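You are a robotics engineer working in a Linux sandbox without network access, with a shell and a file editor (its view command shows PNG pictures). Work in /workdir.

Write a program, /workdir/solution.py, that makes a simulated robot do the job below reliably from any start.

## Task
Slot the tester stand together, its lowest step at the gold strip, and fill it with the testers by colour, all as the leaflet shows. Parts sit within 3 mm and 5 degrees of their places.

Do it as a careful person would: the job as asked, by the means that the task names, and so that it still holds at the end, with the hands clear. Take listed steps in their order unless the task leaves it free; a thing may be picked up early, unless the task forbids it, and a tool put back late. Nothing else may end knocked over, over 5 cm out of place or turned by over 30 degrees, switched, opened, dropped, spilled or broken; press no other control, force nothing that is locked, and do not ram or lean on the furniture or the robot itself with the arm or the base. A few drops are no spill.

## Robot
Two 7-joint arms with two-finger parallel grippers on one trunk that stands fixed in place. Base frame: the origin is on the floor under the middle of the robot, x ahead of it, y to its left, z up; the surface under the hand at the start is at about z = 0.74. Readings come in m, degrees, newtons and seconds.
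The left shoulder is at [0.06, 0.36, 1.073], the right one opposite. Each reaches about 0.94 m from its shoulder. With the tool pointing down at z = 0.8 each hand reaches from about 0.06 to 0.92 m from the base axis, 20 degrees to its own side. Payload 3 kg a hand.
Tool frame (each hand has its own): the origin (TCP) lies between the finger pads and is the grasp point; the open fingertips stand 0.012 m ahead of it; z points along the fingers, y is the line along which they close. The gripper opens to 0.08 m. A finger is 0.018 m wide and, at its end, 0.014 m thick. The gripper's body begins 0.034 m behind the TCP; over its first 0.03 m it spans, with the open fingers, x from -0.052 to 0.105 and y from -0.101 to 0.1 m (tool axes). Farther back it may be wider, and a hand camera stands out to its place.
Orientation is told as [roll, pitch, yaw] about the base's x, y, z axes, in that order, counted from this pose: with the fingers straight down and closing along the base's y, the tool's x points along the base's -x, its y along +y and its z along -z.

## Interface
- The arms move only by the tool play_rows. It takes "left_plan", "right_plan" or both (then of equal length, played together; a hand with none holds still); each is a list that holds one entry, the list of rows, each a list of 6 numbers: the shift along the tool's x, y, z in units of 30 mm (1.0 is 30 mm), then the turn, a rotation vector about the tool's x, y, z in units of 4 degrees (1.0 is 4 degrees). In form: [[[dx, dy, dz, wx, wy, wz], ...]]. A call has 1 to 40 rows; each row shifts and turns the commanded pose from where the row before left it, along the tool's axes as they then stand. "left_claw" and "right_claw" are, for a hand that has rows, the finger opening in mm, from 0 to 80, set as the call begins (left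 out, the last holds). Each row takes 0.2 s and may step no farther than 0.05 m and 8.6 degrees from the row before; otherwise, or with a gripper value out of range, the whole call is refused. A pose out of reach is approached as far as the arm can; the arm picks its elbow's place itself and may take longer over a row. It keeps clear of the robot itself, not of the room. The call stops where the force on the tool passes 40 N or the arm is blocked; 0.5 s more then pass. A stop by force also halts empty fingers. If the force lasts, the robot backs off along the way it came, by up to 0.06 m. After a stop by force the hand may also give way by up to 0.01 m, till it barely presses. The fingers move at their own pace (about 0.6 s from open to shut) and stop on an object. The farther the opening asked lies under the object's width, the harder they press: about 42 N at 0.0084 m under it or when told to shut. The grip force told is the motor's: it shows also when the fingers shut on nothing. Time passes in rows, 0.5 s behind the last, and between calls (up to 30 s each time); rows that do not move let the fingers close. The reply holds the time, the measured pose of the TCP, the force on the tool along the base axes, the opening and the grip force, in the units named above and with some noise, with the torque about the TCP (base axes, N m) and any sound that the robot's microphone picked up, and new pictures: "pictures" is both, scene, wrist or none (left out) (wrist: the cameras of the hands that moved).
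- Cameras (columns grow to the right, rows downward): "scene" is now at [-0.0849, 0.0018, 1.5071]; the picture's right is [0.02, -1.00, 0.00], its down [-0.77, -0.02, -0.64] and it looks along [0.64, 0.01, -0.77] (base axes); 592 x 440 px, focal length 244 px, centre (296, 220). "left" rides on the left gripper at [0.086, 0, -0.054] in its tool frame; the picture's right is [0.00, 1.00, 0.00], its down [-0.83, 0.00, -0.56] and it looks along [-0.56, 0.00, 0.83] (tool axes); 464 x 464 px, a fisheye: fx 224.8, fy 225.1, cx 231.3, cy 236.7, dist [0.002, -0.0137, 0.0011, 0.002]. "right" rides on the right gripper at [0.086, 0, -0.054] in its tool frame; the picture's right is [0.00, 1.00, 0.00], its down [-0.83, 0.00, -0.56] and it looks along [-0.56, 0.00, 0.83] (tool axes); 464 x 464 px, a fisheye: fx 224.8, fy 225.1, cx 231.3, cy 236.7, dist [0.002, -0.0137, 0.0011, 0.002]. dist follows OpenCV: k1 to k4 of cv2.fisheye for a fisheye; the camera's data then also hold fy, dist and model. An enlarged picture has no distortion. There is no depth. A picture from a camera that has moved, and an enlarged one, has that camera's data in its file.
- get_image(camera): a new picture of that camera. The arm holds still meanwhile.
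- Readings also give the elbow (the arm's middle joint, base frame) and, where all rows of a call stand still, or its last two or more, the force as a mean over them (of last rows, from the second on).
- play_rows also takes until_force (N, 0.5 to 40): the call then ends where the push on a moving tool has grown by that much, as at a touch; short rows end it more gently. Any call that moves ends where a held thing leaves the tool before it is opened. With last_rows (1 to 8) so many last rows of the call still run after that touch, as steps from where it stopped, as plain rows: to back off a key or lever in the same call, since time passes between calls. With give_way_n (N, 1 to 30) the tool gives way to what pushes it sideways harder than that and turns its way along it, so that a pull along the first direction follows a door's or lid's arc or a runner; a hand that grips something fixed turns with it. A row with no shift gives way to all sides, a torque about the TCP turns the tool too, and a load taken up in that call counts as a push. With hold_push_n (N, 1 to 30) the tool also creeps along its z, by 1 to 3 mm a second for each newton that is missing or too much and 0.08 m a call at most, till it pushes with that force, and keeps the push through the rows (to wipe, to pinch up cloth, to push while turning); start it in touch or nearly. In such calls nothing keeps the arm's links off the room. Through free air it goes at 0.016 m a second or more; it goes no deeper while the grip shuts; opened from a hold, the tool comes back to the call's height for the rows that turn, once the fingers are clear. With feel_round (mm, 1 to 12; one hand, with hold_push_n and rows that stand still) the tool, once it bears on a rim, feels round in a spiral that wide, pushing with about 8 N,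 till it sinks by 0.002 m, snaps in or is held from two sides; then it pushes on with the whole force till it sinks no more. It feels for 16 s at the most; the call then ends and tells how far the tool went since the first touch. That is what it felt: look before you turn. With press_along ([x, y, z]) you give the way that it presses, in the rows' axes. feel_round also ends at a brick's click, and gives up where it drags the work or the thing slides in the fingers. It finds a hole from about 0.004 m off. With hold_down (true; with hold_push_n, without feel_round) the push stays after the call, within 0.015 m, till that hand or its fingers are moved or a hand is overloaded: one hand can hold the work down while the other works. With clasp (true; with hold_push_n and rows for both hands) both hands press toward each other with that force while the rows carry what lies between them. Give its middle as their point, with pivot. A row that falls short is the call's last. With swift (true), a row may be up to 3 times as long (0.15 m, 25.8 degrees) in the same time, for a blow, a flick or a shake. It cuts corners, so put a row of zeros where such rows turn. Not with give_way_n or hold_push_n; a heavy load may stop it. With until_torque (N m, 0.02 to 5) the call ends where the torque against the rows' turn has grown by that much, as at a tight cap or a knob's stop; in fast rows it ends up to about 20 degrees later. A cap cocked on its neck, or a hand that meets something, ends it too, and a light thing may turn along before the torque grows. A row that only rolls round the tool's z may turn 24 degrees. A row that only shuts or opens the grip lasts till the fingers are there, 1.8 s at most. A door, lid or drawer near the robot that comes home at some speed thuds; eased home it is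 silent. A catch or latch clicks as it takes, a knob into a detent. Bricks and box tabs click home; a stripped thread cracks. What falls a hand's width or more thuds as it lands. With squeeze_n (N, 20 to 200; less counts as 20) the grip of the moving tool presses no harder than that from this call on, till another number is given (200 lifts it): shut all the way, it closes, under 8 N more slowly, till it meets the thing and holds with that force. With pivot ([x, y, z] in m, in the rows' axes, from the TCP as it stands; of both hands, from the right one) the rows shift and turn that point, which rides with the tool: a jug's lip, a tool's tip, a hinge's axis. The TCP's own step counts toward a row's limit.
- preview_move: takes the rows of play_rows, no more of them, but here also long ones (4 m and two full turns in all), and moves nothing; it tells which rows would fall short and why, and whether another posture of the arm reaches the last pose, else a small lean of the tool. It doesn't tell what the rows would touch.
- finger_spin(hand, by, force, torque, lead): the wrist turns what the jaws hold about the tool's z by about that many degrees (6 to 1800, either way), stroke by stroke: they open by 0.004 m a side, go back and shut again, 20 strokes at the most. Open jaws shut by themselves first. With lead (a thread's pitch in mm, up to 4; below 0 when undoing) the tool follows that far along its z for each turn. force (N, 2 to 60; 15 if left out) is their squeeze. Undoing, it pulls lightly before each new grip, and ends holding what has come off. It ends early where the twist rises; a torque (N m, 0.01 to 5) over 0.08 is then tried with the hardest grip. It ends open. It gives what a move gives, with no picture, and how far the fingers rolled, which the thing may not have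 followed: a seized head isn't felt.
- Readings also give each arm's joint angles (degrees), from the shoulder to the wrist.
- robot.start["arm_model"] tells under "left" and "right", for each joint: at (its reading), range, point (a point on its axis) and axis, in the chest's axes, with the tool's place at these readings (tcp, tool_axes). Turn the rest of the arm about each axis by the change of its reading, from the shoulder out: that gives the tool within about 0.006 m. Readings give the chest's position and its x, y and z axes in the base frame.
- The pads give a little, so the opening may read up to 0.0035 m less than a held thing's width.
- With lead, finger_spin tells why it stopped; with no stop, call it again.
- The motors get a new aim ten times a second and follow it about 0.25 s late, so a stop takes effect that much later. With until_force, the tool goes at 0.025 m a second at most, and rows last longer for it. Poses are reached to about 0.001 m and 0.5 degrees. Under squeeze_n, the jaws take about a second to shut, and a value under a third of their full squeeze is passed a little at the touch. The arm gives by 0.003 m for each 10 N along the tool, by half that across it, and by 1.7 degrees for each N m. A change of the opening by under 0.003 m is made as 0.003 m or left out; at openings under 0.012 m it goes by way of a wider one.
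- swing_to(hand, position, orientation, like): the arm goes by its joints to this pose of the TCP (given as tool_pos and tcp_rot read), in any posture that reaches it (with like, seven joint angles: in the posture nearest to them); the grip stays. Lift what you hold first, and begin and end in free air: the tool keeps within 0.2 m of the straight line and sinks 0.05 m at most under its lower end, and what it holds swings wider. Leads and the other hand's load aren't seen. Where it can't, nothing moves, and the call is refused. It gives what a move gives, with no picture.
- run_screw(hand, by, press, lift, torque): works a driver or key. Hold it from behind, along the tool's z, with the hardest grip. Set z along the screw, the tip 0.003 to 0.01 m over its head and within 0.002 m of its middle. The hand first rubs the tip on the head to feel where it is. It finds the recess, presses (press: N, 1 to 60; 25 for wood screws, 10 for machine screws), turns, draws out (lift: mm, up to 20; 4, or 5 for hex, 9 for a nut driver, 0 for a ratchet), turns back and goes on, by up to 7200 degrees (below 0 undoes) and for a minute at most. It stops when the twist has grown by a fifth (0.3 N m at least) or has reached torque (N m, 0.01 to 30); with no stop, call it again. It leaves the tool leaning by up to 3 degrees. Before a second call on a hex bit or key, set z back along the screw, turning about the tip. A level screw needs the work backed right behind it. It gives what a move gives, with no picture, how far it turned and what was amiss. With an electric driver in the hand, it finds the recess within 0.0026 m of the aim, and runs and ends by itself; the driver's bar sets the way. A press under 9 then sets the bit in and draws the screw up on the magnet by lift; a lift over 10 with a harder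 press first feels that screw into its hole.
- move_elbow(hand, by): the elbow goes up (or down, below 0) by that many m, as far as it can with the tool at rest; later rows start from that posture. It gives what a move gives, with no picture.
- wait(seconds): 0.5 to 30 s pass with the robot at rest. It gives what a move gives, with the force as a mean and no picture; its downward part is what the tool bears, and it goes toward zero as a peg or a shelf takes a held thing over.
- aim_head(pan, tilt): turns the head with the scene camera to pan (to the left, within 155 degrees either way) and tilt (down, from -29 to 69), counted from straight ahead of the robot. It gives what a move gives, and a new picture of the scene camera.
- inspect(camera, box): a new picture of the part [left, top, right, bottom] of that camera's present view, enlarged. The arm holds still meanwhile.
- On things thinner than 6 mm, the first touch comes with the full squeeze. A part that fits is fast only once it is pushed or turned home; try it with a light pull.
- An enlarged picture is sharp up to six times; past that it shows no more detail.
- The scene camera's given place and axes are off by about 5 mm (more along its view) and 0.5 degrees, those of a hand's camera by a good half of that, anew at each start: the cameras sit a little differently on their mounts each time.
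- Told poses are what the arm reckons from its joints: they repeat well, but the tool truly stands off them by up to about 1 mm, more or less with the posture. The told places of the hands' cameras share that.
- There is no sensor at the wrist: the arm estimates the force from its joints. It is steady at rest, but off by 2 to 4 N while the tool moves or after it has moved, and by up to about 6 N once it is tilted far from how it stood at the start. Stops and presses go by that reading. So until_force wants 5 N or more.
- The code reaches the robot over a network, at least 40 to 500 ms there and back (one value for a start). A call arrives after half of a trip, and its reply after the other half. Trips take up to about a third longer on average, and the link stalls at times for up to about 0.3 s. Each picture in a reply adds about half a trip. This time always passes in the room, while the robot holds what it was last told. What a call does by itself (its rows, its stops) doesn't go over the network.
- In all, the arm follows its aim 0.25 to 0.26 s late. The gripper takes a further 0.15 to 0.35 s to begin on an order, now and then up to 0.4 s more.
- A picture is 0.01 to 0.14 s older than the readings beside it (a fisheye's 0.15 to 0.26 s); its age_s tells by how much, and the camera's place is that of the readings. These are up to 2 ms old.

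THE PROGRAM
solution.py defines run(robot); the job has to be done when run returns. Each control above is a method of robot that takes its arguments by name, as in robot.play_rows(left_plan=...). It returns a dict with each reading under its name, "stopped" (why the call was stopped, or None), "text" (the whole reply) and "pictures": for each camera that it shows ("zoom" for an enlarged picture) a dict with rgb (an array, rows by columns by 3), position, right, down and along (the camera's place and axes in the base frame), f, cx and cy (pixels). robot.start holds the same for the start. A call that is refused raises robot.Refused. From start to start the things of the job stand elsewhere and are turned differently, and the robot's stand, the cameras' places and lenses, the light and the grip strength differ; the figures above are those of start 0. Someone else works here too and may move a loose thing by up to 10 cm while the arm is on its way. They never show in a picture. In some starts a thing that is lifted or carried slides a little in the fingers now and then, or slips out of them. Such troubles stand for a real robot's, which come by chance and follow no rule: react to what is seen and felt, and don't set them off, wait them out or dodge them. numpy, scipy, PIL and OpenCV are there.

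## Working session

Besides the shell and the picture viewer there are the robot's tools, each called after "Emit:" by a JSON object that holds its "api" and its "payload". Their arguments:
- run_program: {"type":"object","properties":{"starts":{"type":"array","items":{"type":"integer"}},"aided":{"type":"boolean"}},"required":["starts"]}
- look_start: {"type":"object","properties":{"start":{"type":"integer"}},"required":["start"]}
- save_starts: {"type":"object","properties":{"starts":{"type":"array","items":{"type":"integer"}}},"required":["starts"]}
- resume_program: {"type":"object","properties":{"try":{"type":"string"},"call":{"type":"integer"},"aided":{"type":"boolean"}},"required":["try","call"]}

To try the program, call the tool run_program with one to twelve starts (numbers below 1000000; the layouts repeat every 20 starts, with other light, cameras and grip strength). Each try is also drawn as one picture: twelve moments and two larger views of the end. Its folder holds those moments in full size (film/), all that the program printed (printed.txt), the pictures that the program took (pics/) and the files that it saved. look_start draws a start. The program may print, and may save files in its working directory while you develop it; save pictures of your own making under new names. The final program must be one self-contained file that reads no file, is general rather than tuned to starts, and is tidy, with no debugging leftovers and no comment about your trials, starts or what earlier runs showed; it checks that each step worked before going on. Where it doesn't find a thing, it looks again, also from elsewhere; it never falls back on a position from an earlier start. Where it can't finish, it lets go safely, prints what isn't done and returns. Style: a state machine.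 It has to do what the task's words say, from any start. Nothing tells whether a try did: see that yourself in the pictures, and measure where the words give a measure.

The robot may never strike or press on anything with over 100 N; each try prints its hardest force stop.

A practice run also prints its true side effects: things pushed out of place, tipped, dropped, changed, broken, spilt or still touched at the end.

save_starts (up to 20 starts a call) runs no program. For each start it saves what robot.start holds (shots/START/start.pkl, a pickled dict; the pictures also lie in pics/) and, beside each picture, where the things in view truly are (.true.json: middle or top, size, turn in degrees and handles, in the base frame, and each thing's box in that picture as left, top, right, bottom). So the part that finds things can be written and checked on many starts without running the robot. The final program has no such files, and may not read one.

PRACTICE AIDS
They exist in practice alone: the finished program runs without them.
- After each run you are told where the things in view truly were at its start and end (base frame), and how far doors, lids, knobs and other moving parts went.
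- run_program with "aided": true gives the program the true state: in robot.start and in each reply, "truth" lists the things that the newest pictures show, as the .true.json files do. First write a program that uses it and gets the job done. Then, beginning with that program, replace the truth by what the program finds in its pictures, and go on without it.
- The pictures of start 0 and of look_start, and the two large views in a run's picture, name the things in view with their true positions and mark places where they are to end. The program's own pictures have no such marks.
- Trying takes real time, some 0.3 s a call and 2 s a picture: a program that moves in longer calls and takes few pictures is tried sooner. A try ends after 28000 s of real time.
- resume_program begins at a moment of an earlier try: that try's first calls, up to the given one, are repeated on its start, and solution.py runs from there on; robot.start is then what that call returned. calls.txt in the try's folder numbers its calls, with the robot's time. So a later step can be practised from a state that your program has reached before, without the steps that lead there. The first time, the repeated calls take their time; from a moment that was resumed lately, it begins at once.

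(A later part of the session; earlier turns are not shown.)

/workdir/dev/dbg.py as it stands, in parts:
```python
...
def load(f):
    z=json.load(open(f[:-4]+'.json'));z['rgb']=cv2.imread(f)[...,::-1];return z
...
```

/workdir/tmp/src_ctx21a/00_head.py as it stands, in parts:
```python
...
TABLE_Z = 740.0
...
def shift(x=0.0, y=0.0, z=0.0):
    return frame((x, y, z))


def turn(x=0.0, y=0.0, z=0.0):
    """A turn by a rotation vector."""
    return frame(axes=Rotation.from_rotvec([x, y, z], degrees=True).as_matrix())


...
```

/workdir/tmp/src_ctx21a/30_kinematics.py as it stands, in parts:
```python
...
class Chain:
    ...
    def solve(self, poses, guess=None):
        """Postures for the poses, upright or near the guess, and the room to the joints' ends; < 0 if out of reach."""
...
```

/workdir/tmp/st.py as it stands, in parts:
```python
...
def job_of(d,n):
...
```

View /workdir/runs/077_start7/film.png

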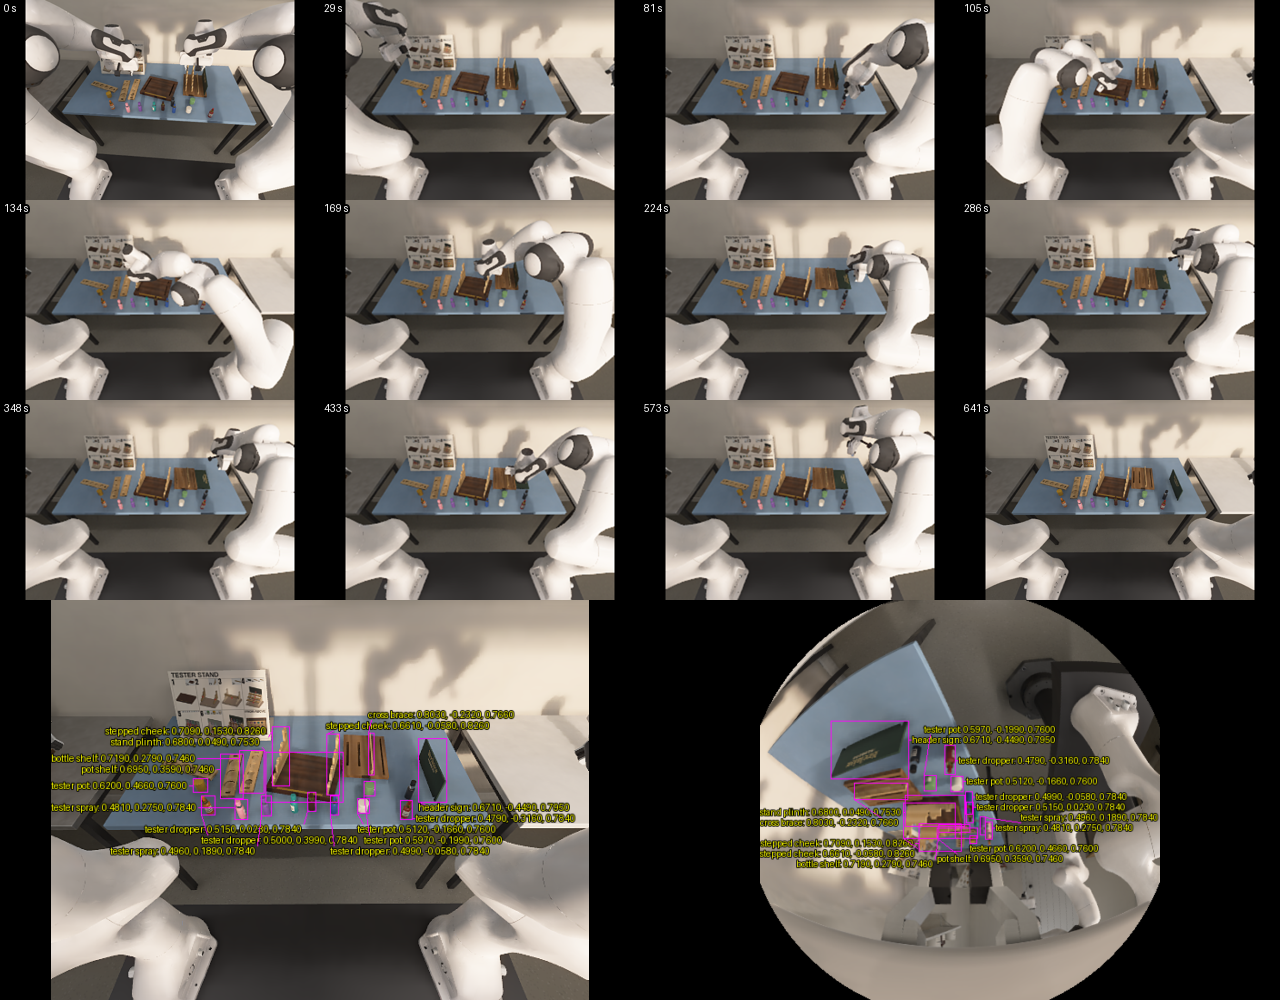

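```bash
cd /workdir && cat dev/dbg.py | head -20; sed -n 140,200p src/30_kinematics.py; sed -n 108,345p src/60_planning.py
```

```text
import sys,glob,json,pickle
exec(''.join(open(f).read() for f in sorted(glob.glob('/workdir/src/*.py'))))
def load(f):
    z=json.load(open(f[:-4]+'.json'));z['rgb']=cv2.imread(f)[...,::-1];return z
def overlay(view,items,scale=2,blockers=(),im=None):
    if im is None: im=cv2.resize((view.rgb[...,::-1]*255).astype(np.uint8),None,fx=scale,fy=scale,interpolation=cv2.INTER_CUBIC)
    for shape,pose,col in items:
        P,_=shape.edges(apply(inverse(pose),view.eye)); P=apply(pose,P)
        ok=np.ones(len(P),bool)
        for s in list(blockers)+view.hand: ok&=~s.hides(view.eye,P+unit(view.eye-P),-0.2)
        for u in (view.pixels(P[ok])+0.5)*scale-0.5:
            if 0<=u[0]<im.shape[1]-1 and 0<=u[1]<im.shape[0]-1: im[int(u[1]+.5),int(u[0]+.5)]=col
    return im
def tpose(t,dz):
    return shift(*(np.array(t['centre'])*1000+[0,0,dz]))@turn(z=t['yaw'])
def truth(s):
    T=json.load(open(f'/workdir/shots/{s%20}/pics/000_scene.true.json'))['things']
    N=['plinth','cheek1','cheek2','brace','sign','white','yellow','green','pshelf','brown','red','orange','blue','bshelf','pink','purple']
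    dz={'plinth':13,'cheek1':-60.5,'cheek2':-60.5,'brace':-20,'sign':-55,'pshelf':-6,'bshelf':-6}
    out={n:tpose(t,dz.get(n,0)) for n,t in zip(N,T)}
    def covered(self):
        """For each pose along its way, points that the sign covers, a little over the table."""
        return spread(slab(-125, 125, -55, 55, 0, 10), self.slide) * (1, 1, 0) + (0, 0, TABLE_Z + 12)

    @property
    def space(self):
        """Points that the sign and the hand pass through."""
        return np.concatenate([*self.covered, *spread(hand_skin(self.OPENING), self.tools[::3])])


class Planner:
    def __init__(self, world, arms):
        self.world, self.arms = world, arms

    def room(self, arm, poses):
        """The joints' room at each pose and on the way down to it, and the postures there."""
        poses = np.array(poses)
        joints, room = arm.chain.solve(np.concatenate([poses, raised(poses, 120)]))
        return room.reshape(2, -1).min(0), joints[:len(poses)]

    def rate(self, arm, poses, opening, solids, failures=0):
        """How well the arm can work at each pose, from 0 to 2; far below 0 where it can't."""
        room, joints = self.room(arm, poses)
        merits, reached = np.full(len(room), RULED_OUT), room > LEAST_ROOM
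        if reached.any():
            solids = solids + [other.chain.upper_arm for other in self.arms if other is not arm]
            skins = spread(hand_skin(opening), np.array(poses)[reached])
            gaps = np.minimum(clearance(skins, solids), arm.chain.limb_gaps(joints[reached], solids))
            across = np.maximum(-np.array(poses)[reached, 1, 3] * arm.outward - 80, 0)
            merit = np.minimum(room[reached], 30) / 30 + np.minimum(gaps, 15) / 15 - across / 250
            clear = (gaps > max(0, LEAST_GAP - failures / 2)) & (skins[..., 2].min(1) > TABLE_Z)
            merits[reached] = np.where(clear, merit, RULED_OUT)
        return merits

    def seat_goals(self, thing):
        """The poses on the plinth in which a thing may be seated, with their costs."""
        if thing.is_round:
            return [(thing.seat @ turn(z=90 + yaw), cost) for yaw, cost in SEAT_TURNS.items()]
        return [(thing.seat @ turn(z=yaw), yaw / 600) for yaw in thing.turns]

    def plan(self, thing, arms, goals, seating=False, ignoring=()):
        """The best plan that brings a thing to one of the goals, or None."""
        solids = self.world.solids([thing, thing.parent, *ignoring, *self.world.held()])
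        base = self.world.plinth.pose if seating else np.eye(4)
        best, best_merit = None, RULED_OUT / 2
        for arm in arms:
            for grip in [grip for grip in thing.grips if grip.lying == thing.is_lying]:
                picks = thing.picks(grip)
                takes = self.rate(arm, picks, grip.opening, solids, thing.failures)
                takes -= [angle_between(arm.aim, pick) / 500 for pick in picks]
                takes -= [sum(bad.likeness(arm, grip, yaw) for bad in thing.bad_plans) * 0.3 for yaw in thing.turns]
                puts = np.zeros(1)
                if goals and takes.max() > RULED_OUT / 2:
                    puts = self.rate(arm, [base @ goal @ grip.tool for goal, _ in goals], grip.release, solids)
                    puts -= [cost for _, cost in goals]
                merit = takes.max() + puts.max() - grip.cost - distance(arm.aim, picks[0]) / 3000
                if merit > best_merit:
                    goal = goals[puts.argmax()][0] if goals else None
                    best, best_merit = Plan(thing, arm, grip, thing.turns[takes.argmax()], goal, seating), merit
        return best

    def plan_seating(self, thing, arms, ignoring=()):
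        if thing.is_lying and not thing.is_round:  # first a cheek is stood on the table; others change hands
            return self.plan(thing, arms, self.spare_goals(thing) if thing.shape is CHEEK else [], ignoring=ignoring)
        return self.plan(thing, arms, self.seat_goals(thing), True, ignoring)

    def plan_held(self, thing, goals, seating):
        """The best way to set a thing at one of the goals as it sits in the fingers, or None."""
        arm, grip = thing.parent, thing.grip
        base = self.world.plinth.pose if seating else np.eye(4)
        poses = [base @ goal @ inverse(thing.local) for goal, _ in goals]
        merits = self.rate(arm, poses, grip.release, self.world.solids(self.world.held())) - [cost for _, cost in goals]
        return Plan(thing, arm, grip, 0, goals[merits.argmax()][0], seating) if merits.max() > RULED_OUT / 2 else None

    def is_clear(self, plan):
        solids = self.world.solids([plan.thing, plan.thing.parent])
        return self.rate(plan.arm, [plan.pick], plan.grip.opening, solids, plan.thing.failures)[0] > RULED_OUT

    def hand_space(self, plan):
        """Points on the hand where the plan takes its thing, and where it seats it."""
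        poses = [plan.pick] + ([self.world.plinth.pose @ plan.goal @ plan.grip.tool] if plan.seating else [])
        return spread(hand_skin(plan.grip.opening), np.array(poses)).reshape(-1, 3)

    def seating_room(self, thing, arm, bases):
        """The joints' room for seating a thing with the arm, at each pose of the plinth."""
        goals, grips = [goal for goal, _ in self.seat_goals(thing)], thing.upright_grips
        if thing.is_round:
            goals, grips = goals[:1], grips[:1]
        elif thing.local is not None and thing.parent not in self.arms and not thing.is_lying:
            grips = [grip for grip in grips if self.room(arm, thing.picks(grip))[0].max() > LEAST_ROOM]
        if not grips:
            return np.full(len(bases), RULED_OUT)
        poses = [base @ goal @ grip.tool for base in bases for goal in goals for grip in grips]
        return self.room(arm, poses)[0].reshape(len(bases), -1).max(1)

    def can_seat(self, thing, arm):
        """Whether the arm can work at the thing's seat, once no loose tester is in the way."""
        world, grips = self.world, thing.upright_grips
        poses = [world.plinth.pose @ goal @ grip.tool for goal, _ in self.seat_goals(thing) for grip in grips]
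        solids = world.solids([thing, *world.loose_testers(), *world.held()])
        return self.rate(arm, poses, grips[0].release, solids).max() > RULED_OUT

    def spare_spots(self, thing, keep_clear):
        """Free places on the table from where the thing can be taken again later, with their costs."""
        world = self.world
        spots = grid(np.arange(320, 720, 25), np.arange(-600, 601, 25), (0,) if thing.is_round else (0, 90))
        spots = [shift(x, y, TABLE_Z) @ turn(z=yaw) for x, y, yaw in spots]
        width = 2 if thing.is_round and thing.is_lying else 1
        skins = spread(thing.shape.skin[::6] * (width, width, 0) + (0, 0, 15), np.array(spots))
        gaps = clearance(skins, world.solids([thing]))
        if len(keep_clear):
            gaps = np.minimum(gaps, cKDTree(keep_clear[:, :2]).query(skins[..., :2])[0].min(1))
        takers = [thing.parent] if thing is world.sign else [arm for arm in self.arms if self.can_seat(thing, arm)]
        reach = [min(distance(spot, frame(arm.chain.shoulder)) for arm in takers or self.arms) for spot in spots]
        tried = [bad.goal for bad in thing.bad_plans if bad.goal is not None and not bad.seating]
        costs = np.maximum(np.array(reach) - 700, 0) / 50 - np.minimum(gaps, 70) / 40
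        costs += [np.interp(distance(spot, thing.pose), (0, 60, 800), (2, 0, 1)) for spot in spots]
        costs += [sum(2 * (distance(spot, goal) < 100) for goal in tried) for spot in spots]
        margin = 20 if thing.is_round else 70
        free = [i for i in np.argsort(costs) if gaps[i] > 22 and world.on_table(skins[i, ::4], margin)]
        return [(spots[i], costs[i]) for i in free[:40]]

    def rests(self, thing):
        """The ways in which a thing can rest on the table, with their costs."""
        yaws = (0, 90, 180, 270) if thing.is_round else (0, 180)
        rests = [(shift(z=-thing.shape.skin[:, 2].min()) @ turn(z=yaw), 0) for yaw in yaws]
        if thing is self.world.brace:  # held by its edges, it can only be laid flat
            rests += [(shift(z=3) @ turn(z=yaw) @ turn(x=roll) @ shift(z=-20), 3) for yaw in yaws for roll in (90, -90)]
        if thing.is_round and thing.is_lying:  # one that can't be stood up yet is laid where it can
            rests += [(turn(z=yaw) @ thing.fallen.rest, 5) for yaw in range(0, 360, 45)]
        if thing.parent in self.arms:  # as a last resort, it is set down as it hangs in the fingers
            hang = frame(axes=thing.pose[:3, :3])
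            rests += [(raised(hang, -apply(hang, thing.shape.skin)[:, 2].min()), 12)]
        return rests

    def spare_goals(self, thing, keep_clear=()):
        """The poses in which a thing may be set down on the table, with their costs."""
        spots, rests = self.spare_spots(thing, keep_clear), self.rests(thing)
        goals = [(spot @ rest, spot_cost + rest_cost) for spot, spot_cost in spots for rest, rest_cost in rests]
        poses = np.array([goal for goal, _ in goals]).reshape(-1, 4, 4)
        again = np.array([thing.shape is CHEEK or thing.is_round and tilt_of(pose) > 45 for pose in poses], bool)
        eases = np.zeros(len(poses))
        if again.any():
            eases[again] = self.retaking(thing, poses[again])
        return [(goal, cost - ease) for (goal, cost), ease in zip(goals, eases)]

    def retaking(self, thing, poses):
        """How well a thing can be taken at each pose: a cheek to seat it, a lying tester to stand it up."""
        solids, merits = self.world.solids([thing, *self.world.held()]), [np.full(len(poses), -10.0)]
        seat = self.world.plinth.pose @ thing.seat
        for arm in self.arms:
            if thing.is_round:
                grips = [grip for grip in thing.grips if grip.lying][:1]
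            else:
                grips = [grip for grip in thing.upright_grips if self.room(arm, [seat @ grip.tool])[0] > LEAST_ROOM]
            merits += [self.rate(arm, poses @ grip.tool, grip.opening, solids) - grip.cost for grip in grips]
        return np.max(merits, 0)

    def plinth_way(self, goal, hook=None):
        """Points that the plinth covers on its way to a pose, with the hand that draws it by the hook."""
        start, points = self.world.plinth.pose, slab(-135, 135, -112, 112, -14, 15)
        poses = [shift(*(share * (goal - start)[:3, 3])) @ start for share in np.linspace(0, 1, 8)]
        if hook is not None:
            points = np.r_[points, apply(hook, hand_skin(80))]
        return spread(points, np.array(poses)).reshape(-1, 3)

    def workplace(self):
        """The nearest pose to which the plinth can be drawn so that all the seats are in reach; None if it is there."""
        world = self.world
        fixed = world.solids([world.plinth, *world.children(world.plinth), *world.testers])
        offsets = sorted(grid(np.arange(-300, 101, 20), np.arange(-160, 161, 20)), key=np.linalg.norm)
        bases = [shift(*offset) @ world.plinth.pose for offset in offsets]
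        least = min(12.0, clearance(self.plinth_way(bases[0]), fixed) - 2)
        bases = bases[:1] + [base for base in bases[1:] if world.on_table(apply(base, border(135, 112, 0)[::5]), 5)
                             and clearance(self.plinth_way(base), fixed) > least]
        best, best_room = None, RULED_OUT
        for batch in [bases[:1]] + [bases[k:k + 25] for k in range(1, len(bases), 25)]:
            rooms = np.min([np.max([self.seating_room(thing, arm, batch) for arm in self.arms], 0)
                            for thing in world.waiting()], 0)
            for base, room in zip(batch, rooms):
                if room > best_room + 1:
                    best, best_room = base, room
                if room > (LEAST_ROOM + 4 if base is bases[0] else LEAST_ROOM + 12):
                    return None if base is bases[0] else base
        return None if best is bases[0] else best

    def plan_drag(self, goal, arms):
        """The arm and the tool's pose on the plinth for drawing it to a pose by one of its slots, or two Nones."""
        plinth = self.world.plinth
        y = 5 + np.copysign(23, (inverse(plinth.pose) @ goal)[1, 3])  # a finger lies against the slot's leading end
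        for lean, ignoring in product(HOOK_LEANS, ((), self.world.loose_testers())):
            hooks = np.array([shift(x, y) @ turn(z=yaw) @ hook_pose(lean)
                              for x in (-CHEEK_X, CHEEK_X) for yaw in (0, 180)])
            solids = self.world.solids([plinth, *ignoring])
            merits = np.array([sum(self.rate(arm, base @ hooks, 80, solids) for base in (plinth.pose, goal))
                               for arm in arms])
            arm, hook = np.unravel_index(merits.argmax(), merits.shape)
            if merits.max() > RULED_OUT / 2:
                return arms[arm], hooks[hook]
        return None, None

    def rate_righting(self, righting, ignoring=()):
        """How well the flat sign can be stood up in that way; far below 0 where it can't."""
        solids, covered = self.world.solids([righting.sign, *ignoring]), righting.covered
        touched = (clearance(covered[..., None, :], solids) < 5).sum(1)  # it may slide off things, but not onto them
        if touched[-1] or touched.max() > touched[0] + 3 or not self.world.on_table(covered[-1, ::20], 0):
            return RULED_OUT
        merit = self.rate(righting.arm, righting.tools[::2], righting.OPENING, solids).min()
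        return merit + 2 * righting.is_ready - np.linalg.norm(righting.way) / 80

    def plan_righting(self, arms, ignoring=()):
        """The best way to stand up the flat sign, or None."""
        world = self.world
        rightings = [Righting(world.sign, arm, base, side, along, yaw) for base in (world.rack, world.plinth)
                     for side in range(4) for along in (0, 30, -30, 60, -60, 90, -90) for arm in arms for yaw in (0, 180)]
        merits = [self.rate_righting(righting, ignoring) for righting in rightings]
        return rightings[np.argmax(merits)] if max(merits) > RULED_OUT / 2 else None

    def meeting(self, part):
        """The pose at which a hand offers a part to the other one, such that their forearms don't cross."""
        outward, grip = part.parent.outward, part.grip
        yaw = 90 if not grip.lying else 30 if grip.tool[1, 3] * outward > 0 else 70
        attitude = turn(z=-outward * yaw)
        if self.world.is_held_bottom_up(part):  # its top points at the other hand; the sign hangs on end
            on_end = turn(z=-outward * 90) @ shift(x=40) if part is self.world.sign else np.eye(4)
            attitude = turn(z=180) @ turn(x=-outward * 90) @ on_end
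        return shift(470, 0, 1020 if grip.lying else 960) @ attitude @ inverse(part.local)

    def viewpoint(self, arm, point, yaw, height):
        """A pose within reach from which the hand's camera, turned by yaw from the arm's bearing, sees the point."""
        way = np.array(point[:2]) - arm.chain.shoulder[:2]
        yaw += np.degrees(np.arctan2(way[1], way[0]))
        spots = [point[:2] - unit(way) * back for back in range(0, 400, 20)]
        poses = [tool_pose((*spot, TABLE_Z + height), yaw, -10) @ shift(x=-25) for spot in spots]
        return poses[int(np.argmax(np.minimum(self.rate(arm, poses, 80, self.world.solids()), 1.4)))]

    def route(self, arm, goal):
        """The lowest clear way over to the goal: the pose to rise to, and for each swing its poses and last posture."""
```

```bash
cd /workdir && sed -n 345,400p src/60_planning.py; cat > tmp/t_edge.py <<'EOF'
exec(open('/workdir/tmp/st.py').read())
J,P=job_of('069_start7',125); W=J.world; sign=W.sign
print(J.right.chain.low,J.right.chain.high)
print(W.table)
arm=J.right
rng=np.random.default_rng(0)
def flat(x,y,up):  # sign lying with its top edge toward the robot, middle of top edge at x,y
    return shift(x+110,y,TABLE_Z+3)@turn(z=90)@turn(x=-90)@turn(z=180*up)
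for up in (0,1):
  for ex in (184,290,444):
    for y in (-600,-500,-400,-300,-200,-100,0):
        p=flat(ex-40,y,up); tool=p@sign.grips[0].tool
        j0,r0=arm.chain.solve([tool])
        g=rng.uniform(arm.chain.low+20,arm.chain.high-20,(40,7)); g[:,3]=np.abs(g[:,3])
        j,r=arm.chain.solve([tool]*40,g); k=r.argmax()
        print(up,ex,y,tool[:3,3],tool[:3,2].round(2)*10,tool[:3,0].round(2)*10,'default %.0f'%r0[0],j0[0].round(),'best %.0f'%r[k],j[k].round())
EOF
python3 tmp/t_edge.py
```

```text
        """The lowest clear way over to the goal: the pose to rise to, and for each swing its poses and last posture."""
        held = self.world.children(arm)
        loads = [apply(thing.local, thing.shape.skin) for thing in held]
        skin = np.concatenate([hand_skin(round(arm.gap))[::3], *loads])
        solids = self.world.solids(held)
        for other in self.arms:
            if other is not arm:
                solids += other.solids
        shares = np.linspace(0, 1, 25)
        best, best_gap = None, -np.inf
        for stations in self.ways(arm, goal):
            joints = np.concatenate([a + shares[:, None] * (b - a) for (_, a), (_, b) in zip(stations, stations[1:])])
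            tools = arm.chain.forward(joints)[0]
            skins = spread(skin, tools)
            gaps = np.minimum(clearance(skins, solids), skins[..., 2].min(1) - TABLE_Z)
            gaps = np.minimum(gaps, arm.chain.limb_gaps(joints, solids))
            gap = (gaps - np.interp(np.linspace(0, 1, len(gaps)), (0, 0.2, 0.8, 1), (18, 35, 35, 18))).min()
            if gap > best_gap:
                best, best_gap = (stations, joints, tools), gap
            if gap > 0:
                break
        stations, joints, tools = best
        swings = []
        for first, (end, last) in zip(range(0, len(tools), 25), stations[1:]):
            leg = tools[first:first + 25, :3, 3]
            strays = np.linalg.norm(leg - leg[0] - shares[:, None] * (leg[-1] - leg[0]), axis=1).max() > 150
            if strays or leg[:, 2].min() < min(leg[0, 2], leg[-1, 2]) - 35:
                swings.append((tools[first + 3:first + 13:3], joints[first + 12]))
                first += 12
            swings.append(([*tools[first + 3:first - first % 25 + 24:3], end], last))
        return stations[0][0], swings

    def ways(self, arm, goal):
        """Ever higher ways to the goal, straight or by way of the arm's own side, as lists of (pose, posture)."""
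        heights = np.arange(min(arm.aim[2, 3], goal[2, 3]) // 25 * 25, 1250, 25)
        columns = []
        for pose, guess in ((arm.aim, arm.joints), (goal, None)):
            poses = [raised(pose, max(0, height - pose[2, 3])) for height in heights]
            joints, room = arm.chain.solve(poses, guess)
            highest = np.maximum.accumulate(np.where(room > 2, np.arange(len(poses)), 0))
            columns.append([(poses[k], joints[k]) for k in highest])
        for height, start, end in zip(heights, *columns):
            yield [start, end]
            if height > 1050:
                hub = frame((420, 0.5 * arm.chain.shoulder[1], height), end[0][:3, :3])
                joints, room = arm.chain.solve([hub], end[1])
                if room[0] > 2:
                    yield [start, (hub, joints[0]), end]
[-164.  -99. -164.    6. -164.  -33. -209.] [164.  99. 164. 174. 164. 179. 119.]
[[1096.   774. ]
 [ 888.   774. ]
 [ 447.7  770. ]
 [ 444.   678. ]
 [ 444.   114. ]
 [ 448.  -614. ]
 [ 960.  -614. ]
 [1096.  -610. ]]
0 184 -600 [ 165. -655.  743.] [ 9.4  3.4 -0. ] [ 3.4 -9.4 -0. ] default 26 [-112.   50.    7.  131.   52.   85.   93.] best 35 [-58.  64. -39. 128.  77. 123.  78.]
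0 184 -500 [ 165. -555.  743.] [ 9.4  3.4 -0. ] [ 3.4 -9.4 -0. ] default 30 [-116.   48.    6.  144.   50.   78.   84.] best 29 [-125.   49.   13.  145.   45.   73.   87.]
0 184 -400 [ 165. -455.  743.] [ 9.4  3.4 -0. ] [ 3.4 -9.4 -0. ] default 19 [-123.   51.    6.  155.   44.   67.   76.] best 24 [-46.  73. -36. 150.  77. 123.  51.]
0 184 -300 [ 165. -355.  743.] [ 9.4  3.4 -0. ] [ 3.4 -9.4 -0. ] default 12 [-129.   58.    0.  162.   39.   56.   66.] best 15 [-92.  63. -13. 159.  61.  79.  49.]
0 184 -200 [ 165. -255.  743.] [ 9.4  3.4 -0. ] [ 3.4 -9.4 -0. ] default -3 [150.  59.  -3. 161. -60.  65. 122.] best 15 [-88.  80. -13. 159.  69.  79.  30.]
0 184 -100 [ 165. -155.  743.] [ 9.4  3.4 -0. ] [ 3.4 -9.4 -0. ] default 6 [142.  54. -12. 155. -72.  70. 113.] best 14 [  4. -68. 150. 160. -41.  39.  94.]
0 184 0 [165. -55. 743.] [ 9.4  3.4 -0. ] [ 3.4 -9.4 -0. ] default 15 [129.  50. -13. 146. -83.  78. 104.] best 24 [  43.   74.   42.  150. -129.  143.   88.]
0 290 -600 [ 271. -655.  743.] [ 9.4  3.4 -0. ] [ 3.4 -9.4 -0. ] default 28 [-99.  50.  10. 132.  68.  82.  91.] best 33 [-66.  52. -19. 131.  82. 104.  86.]
0 290 -500 [ 271. -555.  743.] [ 9.4  3.4 -0. ] [ 3.4 -9.4 -0. ] default 29 [-95.  49.   7. 145.  71.  80.  79.] best 30 [-36.  63. -36. 144.  95. 124.  75.]
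0 290 -400 [ 271. -455.  743.] [ 9.4  3.4 -0. ] [ 3.4 -9.4 -0. ] default 19 [-89.  52.   5. 155.  77.  79.  65.] best 19 [-99.  53.  11. 155.  73.  73.  67.]
0 290 -300 [ 271. -355.  743.] [ 9.4  3.4 -0. ] [ 3.4 -9.4 -0. ] default 14 [-67.  61.  -2. 160.  90.  93.  49.] best 14 [-60.  62.  -6. 160.  92.  99.  49.]
0 290 -200 [ 271. -255.  743.] [ 9.4  3.4 -0. ] [ 3.4 -9.4 -0. ] default 7 [  38.   71.   11.  166. -141.  145.  112.] best 13 [-86.  79.   8. 161.  89.  74.  32.]
0 290 -100 [ 271. -155.  743.] [ 9.4  3.4 -0. ] [ 3.4 -9.4 -0. ] default 3 [  73.   55.    9.  158. -115.  112.  116.] best 14 [-24.  85.  15. 160. 126. 126.  32.]
0 290 0 [271. -55. 743.] [ 9.4  3.4 -0. ] [ 3.4 -9.4 -0. ] default 10 [ 108.   51.  -14.  148. -104.   83.  109.] best 22 [  39.   59.   30.  152. -139.  127.   87.]
0 444 -600 [ 425. -655.  743.] [ 9.4  3.4 -0. ] [ 3.4 -9.4 -0. ] default 26 [-82.  52.  16. 126.  87.  78.  93.] best 26 [-78.  52.  11. 126.  89.  81.  93.]
0 444 -500 [ 425. -555.  743.] [ 9.4  3.4 -0. ] [ 3.4 -9.4 -0. ] default 36 [-77.  50.  15. 138.  95.  79.  82.] best 36 [-92.  55.  28. 138.  88.  67.  81.]
0 444 -400 [ 425. -455.  743.] [ 9.4  3.4 -0. ] [ 3.4 -9.4 -0. ] default 26 [-59.  50.   9. 148. 108.  89.  72.] best 24 [-23.  51. -16. 150. 123. 111.  81.]
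0 444 -300 [ 425. -355.  743.] [ 9.4  3.4 -0. ] [ 3.4 -9.4 -0. ] default 21 [-49.  53.  12. 153. 120.  94.  63.] best 24 [-97.  75.  36. 150. 101.  53.  50.]
0 444 -200 [ 425. -255.  743.] [ 9.4  3.4 -0. ] [ 3.4 -9.4 -0. ] default 19 [-37.  59.  19. 155. 134. 101.  55.] best 18 [-30.  57.  16. 156. 138. 106.  59.]
0 444 -100 [ 425. -155.  743.] [ 9.4  3.4 -0. ] [ 3.4 -9.4 -0. ] default 10 [  60.   51.  -10.  152. -146.  105.  109.] best 23 [-43.  75.  32. 151. 136.  96.  39.]
0 444 0 [425. -55. 743.] [ 9.4  3.4 -0. ] [ 3.4 -9.4 -0. ] default 15 [  72.   50.  -12.  142. -136.   92.  104.] best 21 [  57.   48.   -1.  143. -143.   98.   97.]
1 184 -600 [ 165. -545.  743.] [ 9.4 -3.4 -0. ] [3.4 9.4 0. ] default 18 [-131.   54.    4.  156.   75.   78. -118.] best 18 [-110.   54.   -8.  156.   82.   93. -120.]
1 184 -500 [ 165. -445.  743.] [ 9.4 -3.4 -0. ] [3.4 9.4 0. ] default 14 [-140.   61.   -4.  160.   63.   72. -128.] best 15 [ 72.  81.  15. 159. -75.  94. -30.]
1 184 -400 [ 165. -345.  743.] [ 9.4 -3.4 -0. ] [3.4 9.4 0. ] default 13 [125.  56.  -1. 161. -42.  60. -67.] best 19 [ 52.  75.  27. 155. -77. 115. -41.]
1 184 -300 [ 165. -245.  743.] [ 9.4 -3.4 -0. ] [3.4 9.4 0. ] default 21 [118.  50.  -4. 153. -48.  72. -76.] best 22 [102.  50.   5. 152. -55.  80. -70.]
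1 184 -200 [ 165. -145.  743.] [ 9.4 -3.4 -0. ] [3.4 9.4 0. ] default 32 [113.  48.  -5. 142. -51.  81. -85.] best 36 [ 62.  60.  33. 138. -72. 114. -70.]
1 184 -100 [165. -45. 743.] [ 9.4 -3.4 -0. ] [3.4 9.4 0. ] default 46 [111.  51.  -7. 128. -53.  87. -94.] best 46 [ 84.  53.  17. 126. -65. 103. -87.]
1 184 0 [165.  55. 743.] [ 9.4 -3.4 -0. ] [3.4 9.4 0. ] default 43 [ 109.   56.   -8.  111.  -55.   92. -104.] best 43 [ 102.   56.   -1.  111.  -59.   97. -102.]
1 290 -600 [ 271. -545.  743.] [ 9.4 -3.4 -0. ] [3.4 9.4 0. ] default 16 [ -89.   56.   -0.  158.  107.  102. -123.] best 17 [-139.   66.   24.  157.   89.   62. -127.]
1 290 -500 [ 271. -445.  743.] [ 9.4 -3.4 -0. ] [3.4 9.4 0. ] default -103 [  -6. -135.   -1.  277.   18.  -53.   78.] best 13 [ 93.  76.  -9. 161. -85.  68. -36.]
1 290 -400 [ 271. -345.  743.] [ 9.4 -3.4 -0. ] [3.4 9.4 0. ] default 15 [ 74.  59.   1. 159. -86.  88. -52.] best 14 [ 94.  60.  -8. 160. -79.  72. -54.]
1 290 -300 [ 271. -245.  743.] [ 9.4 -3.4 -0. ] [3.4 9.4 0. ] default 21 [ 90.  51.  -5. 153. -76.  80. -68.] best 22 [ 72.  51.   7. 152. -82.  93. -66.]
1 290 -200 [ 271. -145.  743.] [ 9.4 -3.4 -0. ] [3.4 9.4 0. ] default 31 [ 97.  49.  -8. 143. -70.  80. -82.] best 30 [110.  51. -18. 144. -64.  72. -85.]
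1 290 -100 [271. -45. 743.] [ 9.4 -3.4 -0. ] [3.4 9.4 0. ] default 45 [ 98.  50.  -9. 129. -67.  84. -93.] best 45 [ 88.  50.  -0. 129. -72.  90. -91.]
1 290 0 [271.  55. 743.] [ 9.4 -3.4 -0. ] [3.4 9.4 0. ] default 43 [  99.   56.  -10.  113.  -66.   87. -104.] best 44 [  92.   55.   -4.  113.  -69.   91. -102.]
1 444 -600 [ 425. -545.  743.] [ 9.4 -3.4 -0. ] [3.4 9.4 0. ] default 23 [ -84.   59.   23.  151.  133.   94. -124.] best 23 [  47.   75.  -31.  151. -133.   93.  -39.]
1 444 -500 [ 425. -445.  743.] [ 9.4 -3.4 -0. ] [3.4 9.4 0. ] default 19 [  45.   59.  -20.  155. -128.   97.  -54.] best 21 [  66.   69.  -28.  153. -118.   80.  -45.]
1 444 -400 [ 425. -345.  743.] [ 9.4 -3.4 -0. ] [3.4 9.4 0. ] default 23 [  67.   56.  -21.  151. -111.   82.  -60.] best 22 [-76. -77. 142. 150. -96.  47. -52.]
1 444 -300 [ 425. -245.  743.] [ 9.4 -3.4 -0. ] [3.4 9.4 0. ] default 29 [  78.   53.  -21.  145. -100.   76.  -72.] best 29 [ 98.  62. -34. 145. -92.  59. -70.]
1 444 -200 [ 425. -145.  743.] [ 9.4 -3.4 -0. ] [3.4 9.4 0. ] default 38 [ 80.  51. -17. 136. -92.  77. -84.] best 38 [ 85.  52. -21. 136. -90.  73. -84.]
1 444 -100 [425. -45. 743.] [ 9.4 -3.4 -0. ] [3.4 9.4 0. ] default 46 [ 83.  53. -15. 124. -86.  78. -95.] best 48 [ 70.  51.  -4. 124. -92.  87. -95.]
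1 444 0 [425.  55. 743.] [ 9.4 -3.4 -0. ] [3.4 9.4 0. ] default 41 [  84.   58.  -14.  108.  -80.   80. -106.] best 27 [  29.   72.   42.  110. -124.  123. -114.]
```

```bash
cd /workdir && sed -n 1,135p src/50_world.py; sed -n 196,262p src/50_world.py; grep -n "def landings" -A75 src/50_world.py; python3 - <<'EOF'
import pickle,glob,numpy as np,cv2
for r in sorted(glob.glob('/workdir/runs/06[67]_start*'))[:20]:
    f=sorted(glob.glob(r+'/job_*.pkl'))[0]; st=pickle.load(open(f,'rb')); t=st['table'].reshape(-1,2)
    fr=[next((x for x in range(100,1100,2) if cv2.pointPolygonTest(t,(float(x),float(y)),True)>0),0) for y in (-650,-550,-400,-200,0,200,400,550)]
    print(r[-12:],fr)
EOF
```

```text
# ---------------------------------------------------------------------------------------------------
# The things of the job, and where they are
# ---------------------------------------------------------------------------------------------------

# The leaflet's steps from the top one down, each from left to right as seen from the gold strip.
LEAFLET_ROWS = (
    ("spray", SPRAY, BOTTLE_POCKETS, ("pink", "purple", "teal", "black")),
    ("dropper", DROPPER, BOTTLE_POCKETS, ("brown", "red", "orange", "blue")),
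    ("pot", POT, POT_POCKETS, ("white", "yellow", "green")),
)
TESTER_MATERIALS = {"black": "black sign", "brown": "brown walnut"}
POCKET_FLOOR = 4
SEATED_WITHIN = 5.5  # the most that any point of a seated thing may seem to stand too high
UPRIGHT_WITHIN = 7   # and the most that it may seem to lean
MOST_FAILURES = 12   # for one thing


@dataclass
class Grip:
    tool: np.ndarray  # the tool's pose in the thing's frame
    width: float      # the gap between the fingers when they hold it
    opening: float    # the gap while they go round it
    cost: float = 0.0
    lying: bool = False  # whether it is for a thing on its side, or bottom up

    @property
    def release(self):
        return self.width + (6 if self.lying else 8)

    def squared(self, local):
        """A thing's pose in the fingers, set midway between the pads and square to them."""
        return nudge(change_of(local @ self.tool) * (1, 0, 1, 0, 1, 0)) @ inverse(self.tool)


@dataclass(eq=False)
class Thing:
    name: str
    shape: Shape
    looks: Looks = None
    grips: list = ()
    turns: tuple = (0,)       # turns about its upright axis that leave it the same
    seat: np.ndarray = None   # its place on the plinth
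    depth: float = 0.0        # how far it slides down into that place
    bite: float = 0.0         # the last stretch of that, over which it can no longer catch
    supports: tuple = ()      # the things that take it there
    entry: tuple = ()         # poses, counted from the seat, by which it goes in
    most_tilt: float = 45.0   # beyond this it counts as lying, and needs a grip for that
    parent: object = None     # the plinth, the rack or the arm that bears it; None on the table
    local: np.ndarray = None  # its pose on the parent; None while it is not found
    fallen: Looks = None      # how a tester shows on its side
    grip: Grip = None         # how the fingers hold it
    grasped: np.ndarray = None  # its pose in the fingers when they shut, or after it last slid in them
    lost_at: np.ndarray = None  # its last pose before it went missing
    failures: int = 0         # steps with it that went wrong
    lost_after: int = 0       # how many of them came before it last went missing
    bad_plans: tuple = ()     # the plans of those steps
    catches: int = 0          # times that it caught on its way in

    @property
    def pose(self):
        return self.local if self.parent is None else self.parent.pose @ self.local

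    @property
    def surroundings(self):
        return apply(self.pose, 1.1 * self.shape.skin)

    @property
    def is_round(self):
        return isinstance(self.shape, Turned)

    @property
    def is_lying(self):
        return tilt_of(self.pose) > self.most_tilt

    @property
    def upright_grips(self):
        return [grip for grip in self.grips if not grip.lying]

    def picks(self, grip):
        """The tool's poses for a grip, one for each of the thing's turns."""
        return [self.pose @ turn(z=yaw) @ grip.tool for yaw in self.turns]

    def set(self, pose, parent=None):
        self.parent, self.local = parent, pose if parent is None else inverse(parent.pose) @ pose

    def hold(self, arm, grip, pose):
        self.parent, self.grip = arm, grip
        self.local = self.grasped = grip.squared(inverse(arm.pose) @ pose)

    def forget(self):
        self.lost_at, self.lost_after = self.pose, self.failures
        self.parent = self.local = None

    def height_over(self, pose, goal):
        """How far the thing at pose stands over the goal, at its worst point."""
        points = np.zeros((1, 3)) if self.is_round else self.shape.skin
        return float((apply(pose, points) - apply(goal, points))[:, 2].max())

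    def is_seated_at(self, pose):
        """Whether a thing that was put in its seat stands right at the measured pose."""
        return self.height_over(pose, self.pose) < SEATED_WITHIN and tilt_of(pose) < UPRIGHT_WITHIN


def corner_first(along, height, tilt):
    """A cheek tipped over the front corner of its tenon."""
    return shift(along - 80, 0, height - 14) @ turn(y=-tilt) @ shift(80, 0, 14)


def cheek_grips():
    """By its faces from above; on its side, aslant by the edges of its post."""
    grips = [Grip(tool_pose((along, 0, height), yaw, lean), 9, 26, cost) for along, height, yaw, lean, cost in (
        (31, 64, 0, 20, 0), (24, 70, 0, 11, 0.5), (24, 76, 0, 20, 1.2), (24, 76, 0, 30, 1.4), (24, 76, 180, -24, 1.6))]
    for height, side, way, lean in product((107, 126), (1, -1), (1, -1), (25, 45)):
        tool = shift(87, 0, height) @ turn(x=-side * 90) @ tool_pose((0, 0, 11.6), way * side * 90, way * lean)
        grips.append(Grip(tool, 30, 44, lean / 200, lying=True))
    return grips


def brace_grips():
    """By its faces from above; on its side, by its edges."""
    grips = [Grip(tool_pose((-50, 0, 30), 0, lean), 6, 24, abs(lean) / 50) for lean in (0, 12, -10)]
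    by_edges = [shift(-70, side * 10.2, 20) @ turn(x=-side * 90) @ DOWN for side in (1, -1)]
    return grips + [Grip(tool, 40, 54, lying=True) for tool in by_edges]


def sign_grips():
    """By its faces from above, either way up."""
    tool = tool_pose((-55, 0, 89), 0, 20)
    return [Grip(tool, 6, 24), Grip(shift(z=110) @ turn(y=180) @ tool, 6, 24, lying=True)]


def shelf_grips(webs):
    """By the web between two pockets; bottom up, by its edges."""
    grips = [Grip(tool_pose((x, 0, 17.2), 90), 26.5, 35, abs(x) / 100) for x in webs]
        self.things = [self.plinth, self.rack, self.leaflet] + self.parts + self.testers
        self.table = None  # the outline of the table's top

    def children(self, parent):
        return [thing for thing in self.things if thing.parent is parent and thing.local is not None]

    def missing(self):
        return [thing for thing in self.things if thing.local is None]

    def unseated(self):
        return [thing for thing in self.parts + self.testers if thing.parent is not self.plinth]

    def waiting(self):
        """What is still to be seated, in order; a tester that was given up doesn't hold up the others."""
        return [thing for thing in self.unseated() if not (thing.is_round and thing.failures >= MOST_FAILURES)]

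    def sought(self):
        """The thing that has to be found before the work goes on, or None: the next one, or one that was dropped."""
        waiting = self.waiting()
        return next((thing for thing in waiting if thing.local is None and (thing is waiting[0] or thing.grip)), None)

    def held(self):
        return [thing for thing in self.things if isinstance(thing.parent, Arm)]

    def is_held_bottom_up(self, part):
        return part in self.held() and part.grip.lying and part in (*self.shelves, self.sign)

    def note_losses(self):
        """Forget what has left the fingers, and a part that was found again but can't be got at."""
        for thing in self.held():
            if thing.parent.is_empty:
                thing.forget()
        for part in self.children(None) + self.children(self.rack):
            if part in self.parts and part.lost_at is not None and part.failures > part.lost_after + 3:
                part.forget()

    def frame_of(self, root):
        """The root with the flat parts that it bears."""
        return [root] + [child for child in self.children(root) if not child.is_round]

    def loose_testers(self):
        return [thing for thing in self.children(None) if thing.is_round]

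    def solids(self, without=()):
        return [solid for thing in self.things if thing.local is not None and thing not in without
                for solid in moved(thing.shape.solids, thing.pose)]

    def on_table(self, points, margin):
        return all(cv2.pointPolygonTest(self.table, (float(x), float(y)), True) > margin for x, y, *_ in points)

    def area_round(self, pose, reach):
        return overlap(self.table, rectangle(-reach, reach, -reach, reach) + pose[:2, 3])

    def fit_group(self, members, root, views, prior, jumps=2):
        """Measure the pose of root by the edges of members, which are root itself or things that it bears."""
        shape = Shape()
        for member in members:
            shape.add(member.shape, inverse(root.pose) @ member.pose)
        level = inverse(root.pose) @ shift(*root.pose[:3, 3]) @ turn(z=yaw_of(root.pose))
        return fit_pose(shape, views, root.pose, prior, self.solids(members), level, jumps)

    def measure(self, thing, views, within=5.0):
        """Measure a thing that stands on the table, with all that it bears."""
        if thing.is_round:
            return fit_pose(thing.shape, views, thing.pose, (within, within, 0, 0, 0, 0), self.solids([thing]))
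        prior = (within, within, 0, 0, 0, 1 + within / 5)
        return self.fit_group(self.frame_of(thing), thing, views, prior, jumps=2 + (within > 10))
342:    def landings(self, thing):
343-        """Where to look for a part that went missing or a tester that fell, before the whole table is searched."""
344-        if thing.lost_at is None or thing.is_round and thing.grip is None:
345-            return []
346-        return [thing.lost_at] + [self.rack.pose, self.plinth.pose] * (thing in self.racked)
347-
348-    def find_dropped(self, thing, views, near):
349-        """Look for a thing near a pose, and at its seat; tells whether it was found."""
350-        seat = self.plinth.pose @ thing.seat
351-        if thing.is_round and (self.find(thing, views, near) or distance(near, seat) > 150):
352-            return thing.local is not None
353-        fit = self.measure_seated(thing, views, seat)
354-        if not thing.is_round:
355-            fit = self.measure_fallen(thing, views, near, fit)
356-        if fit and fit.quality > 0.45:
357-            thing.set(fit.pose, self.rack if self.gap_to_rack(thing, fit.pose) < 3 else None)
358-        return thing.local is not None
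359-
360-    def gap_to_rack(self, thing, pose):
361-        """How far the thing at that pose is from the rack; below 0 where it reaches into it."""
362-        return clearance(apply(pose, thing.shape.skin), moved(RACK.solids, self.rack.pose))
363-
364-    def measure_fallen(self, part, views, near, seated):
365-        """The best fit of a part that lies in any way near a pose, or the one at its seat; None if it doesn't show."""
366-        blockers = self.solids([part])
367-        clear, dull = ("sign black", "white grey wood") if part is self.sign else ("wood yellow", "rack")
368-        tints = ((clear, self.solids([part, self.plinth, self.rack])), (dull, blockers))
369-        table = box(*np.c_[self.table.min(0), self.table.max(0)].ravel(), TABLE_Z, TABLE_Z)
370-        clues = Clues(part.shape, views, near, tints, blockers, table)
371-        fits = [fit_pose(part.shape, views, start, (8, 6, 6, 6, 4, 4), blockers, clues.middle, jumps=3)
372-                for start in clues.likely_poses(6)]
373-        # It can reach into the rack only through a slot, and there it can't lean.
374-        fits = [fit for fit in fits if self.gap_to_rack(part, fit.pose) > -6 or abs(fit.pose[2, 1]) < 0.17]
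375-        in_rack = [self.rack.pose @ slot @ shift(along, 0, abs(along) / 2) @ turn(y=-along / 4)
376-                   for shape, slot in RACK_SLOTS if shape is part.shape for along in (0, 15, -15)]
377-        fits += [fit_pose(part.shape, views, start, (8, 2, 4, 3, 3, 1), blockers, jumps=3) for start in in_rack]
378-        return max((fit for fit in [seated, *fits] if clues.score(fit.pose) > 0.03), default=None,
379-                   key=lambda fit: fit.quality ** 2 * np.sqrt(fit.count * clues.score(fit.pose)))
380-
381-    def track(self, thing, view, least_shown=0.0):
382-        """Follow a thing that stands on the table in a new picture; tells whether the picture shows it."""
383-        fit = self.measure(thing, [view])
384-        if fit.count < 25 or fit.shown < least_shown:
385-            return False
386-        standing_tester = thing.is_round and thing.pose[2, 3] < TABLE_Z + 10
387-        may_lie = standing_tester and thing.lost_at is not None and fit.quality < 0.8  # end-on, a pot seems to stand
388-        if may_lie or thing.is_round and thing.is_lying:
389-            return self.find(thing, [view], near=thing.pose)
390-        if distance(fit.pose, thing.pose) > 3 and not thing.is_round:  # one edge may have been taken for another
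391-            unmoved = self.measure(thing, [view], within=1)
392-            fit = fit if fit.beats(unmoved) else unmoved
393-        if fit.quality < 0.6 and not thing.is_round:
394-            wide = self.measure(thing, [view], within=16)
395-            fit = wide if wide.beats(fit) else fit
396-        if fit.quality < 0.75 and thing in self.shelves:  # one pocket may have been taken for the next
397-            fit = self.measure_all_round(thing, [view], fit)
398-        mistaken = standing_tester and thing.looks.score([view], fit.pose, self.solids([thing])) < 0.25  # by its colour
399-        if fit.quality > 0.5 and not mistaken:
400-            thing.set(fit.pose)
401-            return True
402-        if thing in (self.plinth, self.rack):
403-            return self.find_loaded(thing, [view], fit)
404-        if thing in self.racked:
405-            return fit.quality > 0.4
406-        return self.find(thing, [view], near=thing.pose, upright=fit.quality > 0.5)
407-
408-    def measure_all_round(self, thing, views, here):
409-        """The best fit of a thing, with what it bears, all round its last place; here is its fit at that place."""
410-        former, blockers, fits = thing.pose, self.solids([thing] + self.children(thing)), []
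411-        around = [shift(*offset) @ former for offset in np.r_[circle(40, 6), circle(80, 12)]]
412-        for start in around + [pose for _, pose in thing.looks.find(views, blockers, self.table)]:
413-            thing.set(start)
414-            fits.append(self.measure(thing, views, within=20))
415-        thing.set(former)
416-        fits = [fit for fit in fits if not thing.shape.overlaps(fit.pose, blockers)]
417-        fit = max(fits, key=lambda fit: fit.quality ** 3 * fit.count, default=here)
066_start412 [398, 398, 398, 398, 398, 398, 398, 398]
066_start413 [392, 392, 392, 392, 390, 390, 390, 390]
066_start414 [372, 364, 356, 354, 354, 354, 354, 366]
066_start415 [336, 270, 208, 206, 206, 206, 208, 274]
066_start416 [0, 392, 390, 390, 390, 392, 394, 398]
066_start417 [302, 242, 198, 198, 198, 198, 198, 268]
066_start418 [0, 344, 290, 290, 290, 290, 292, 312]
066_start419 [374, 336, 300, 298, 298, 298, 298, 328]
066_start420 [380, 338, 304, 302, 302, 302, 302, 330]
066_start421 [0, 412, 408, 408, 408, 406, 406, 406]
066_start422 [360, 324, 292, 290, 290, 290, 290, 312]
066_start423 [0, 368, 302, 302, 302, 302, 304, 324]
067_start424 [310, 292, 282, 282, 282, 282, 284, 344]
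067_start425 [380, 338, 300, 300, 298, 298, 300, 322]
067_start426 [346, 322, 292, 292, 290, 290, 290, 326]
067_start427 [0, 446, 446, 446, 446, 446, 446, 446]
067_start428 [336, 312, 290, 290, 292, 292, 294, 334]
067_start429 [0, 390, 386, 386, 388, 388, 390, 392]
067_start430 [370, 332, 294, 294, 294, 296, 298, 324]
067_start431 [0, 328, 274, 274, 274, 274, 276, 292]
```

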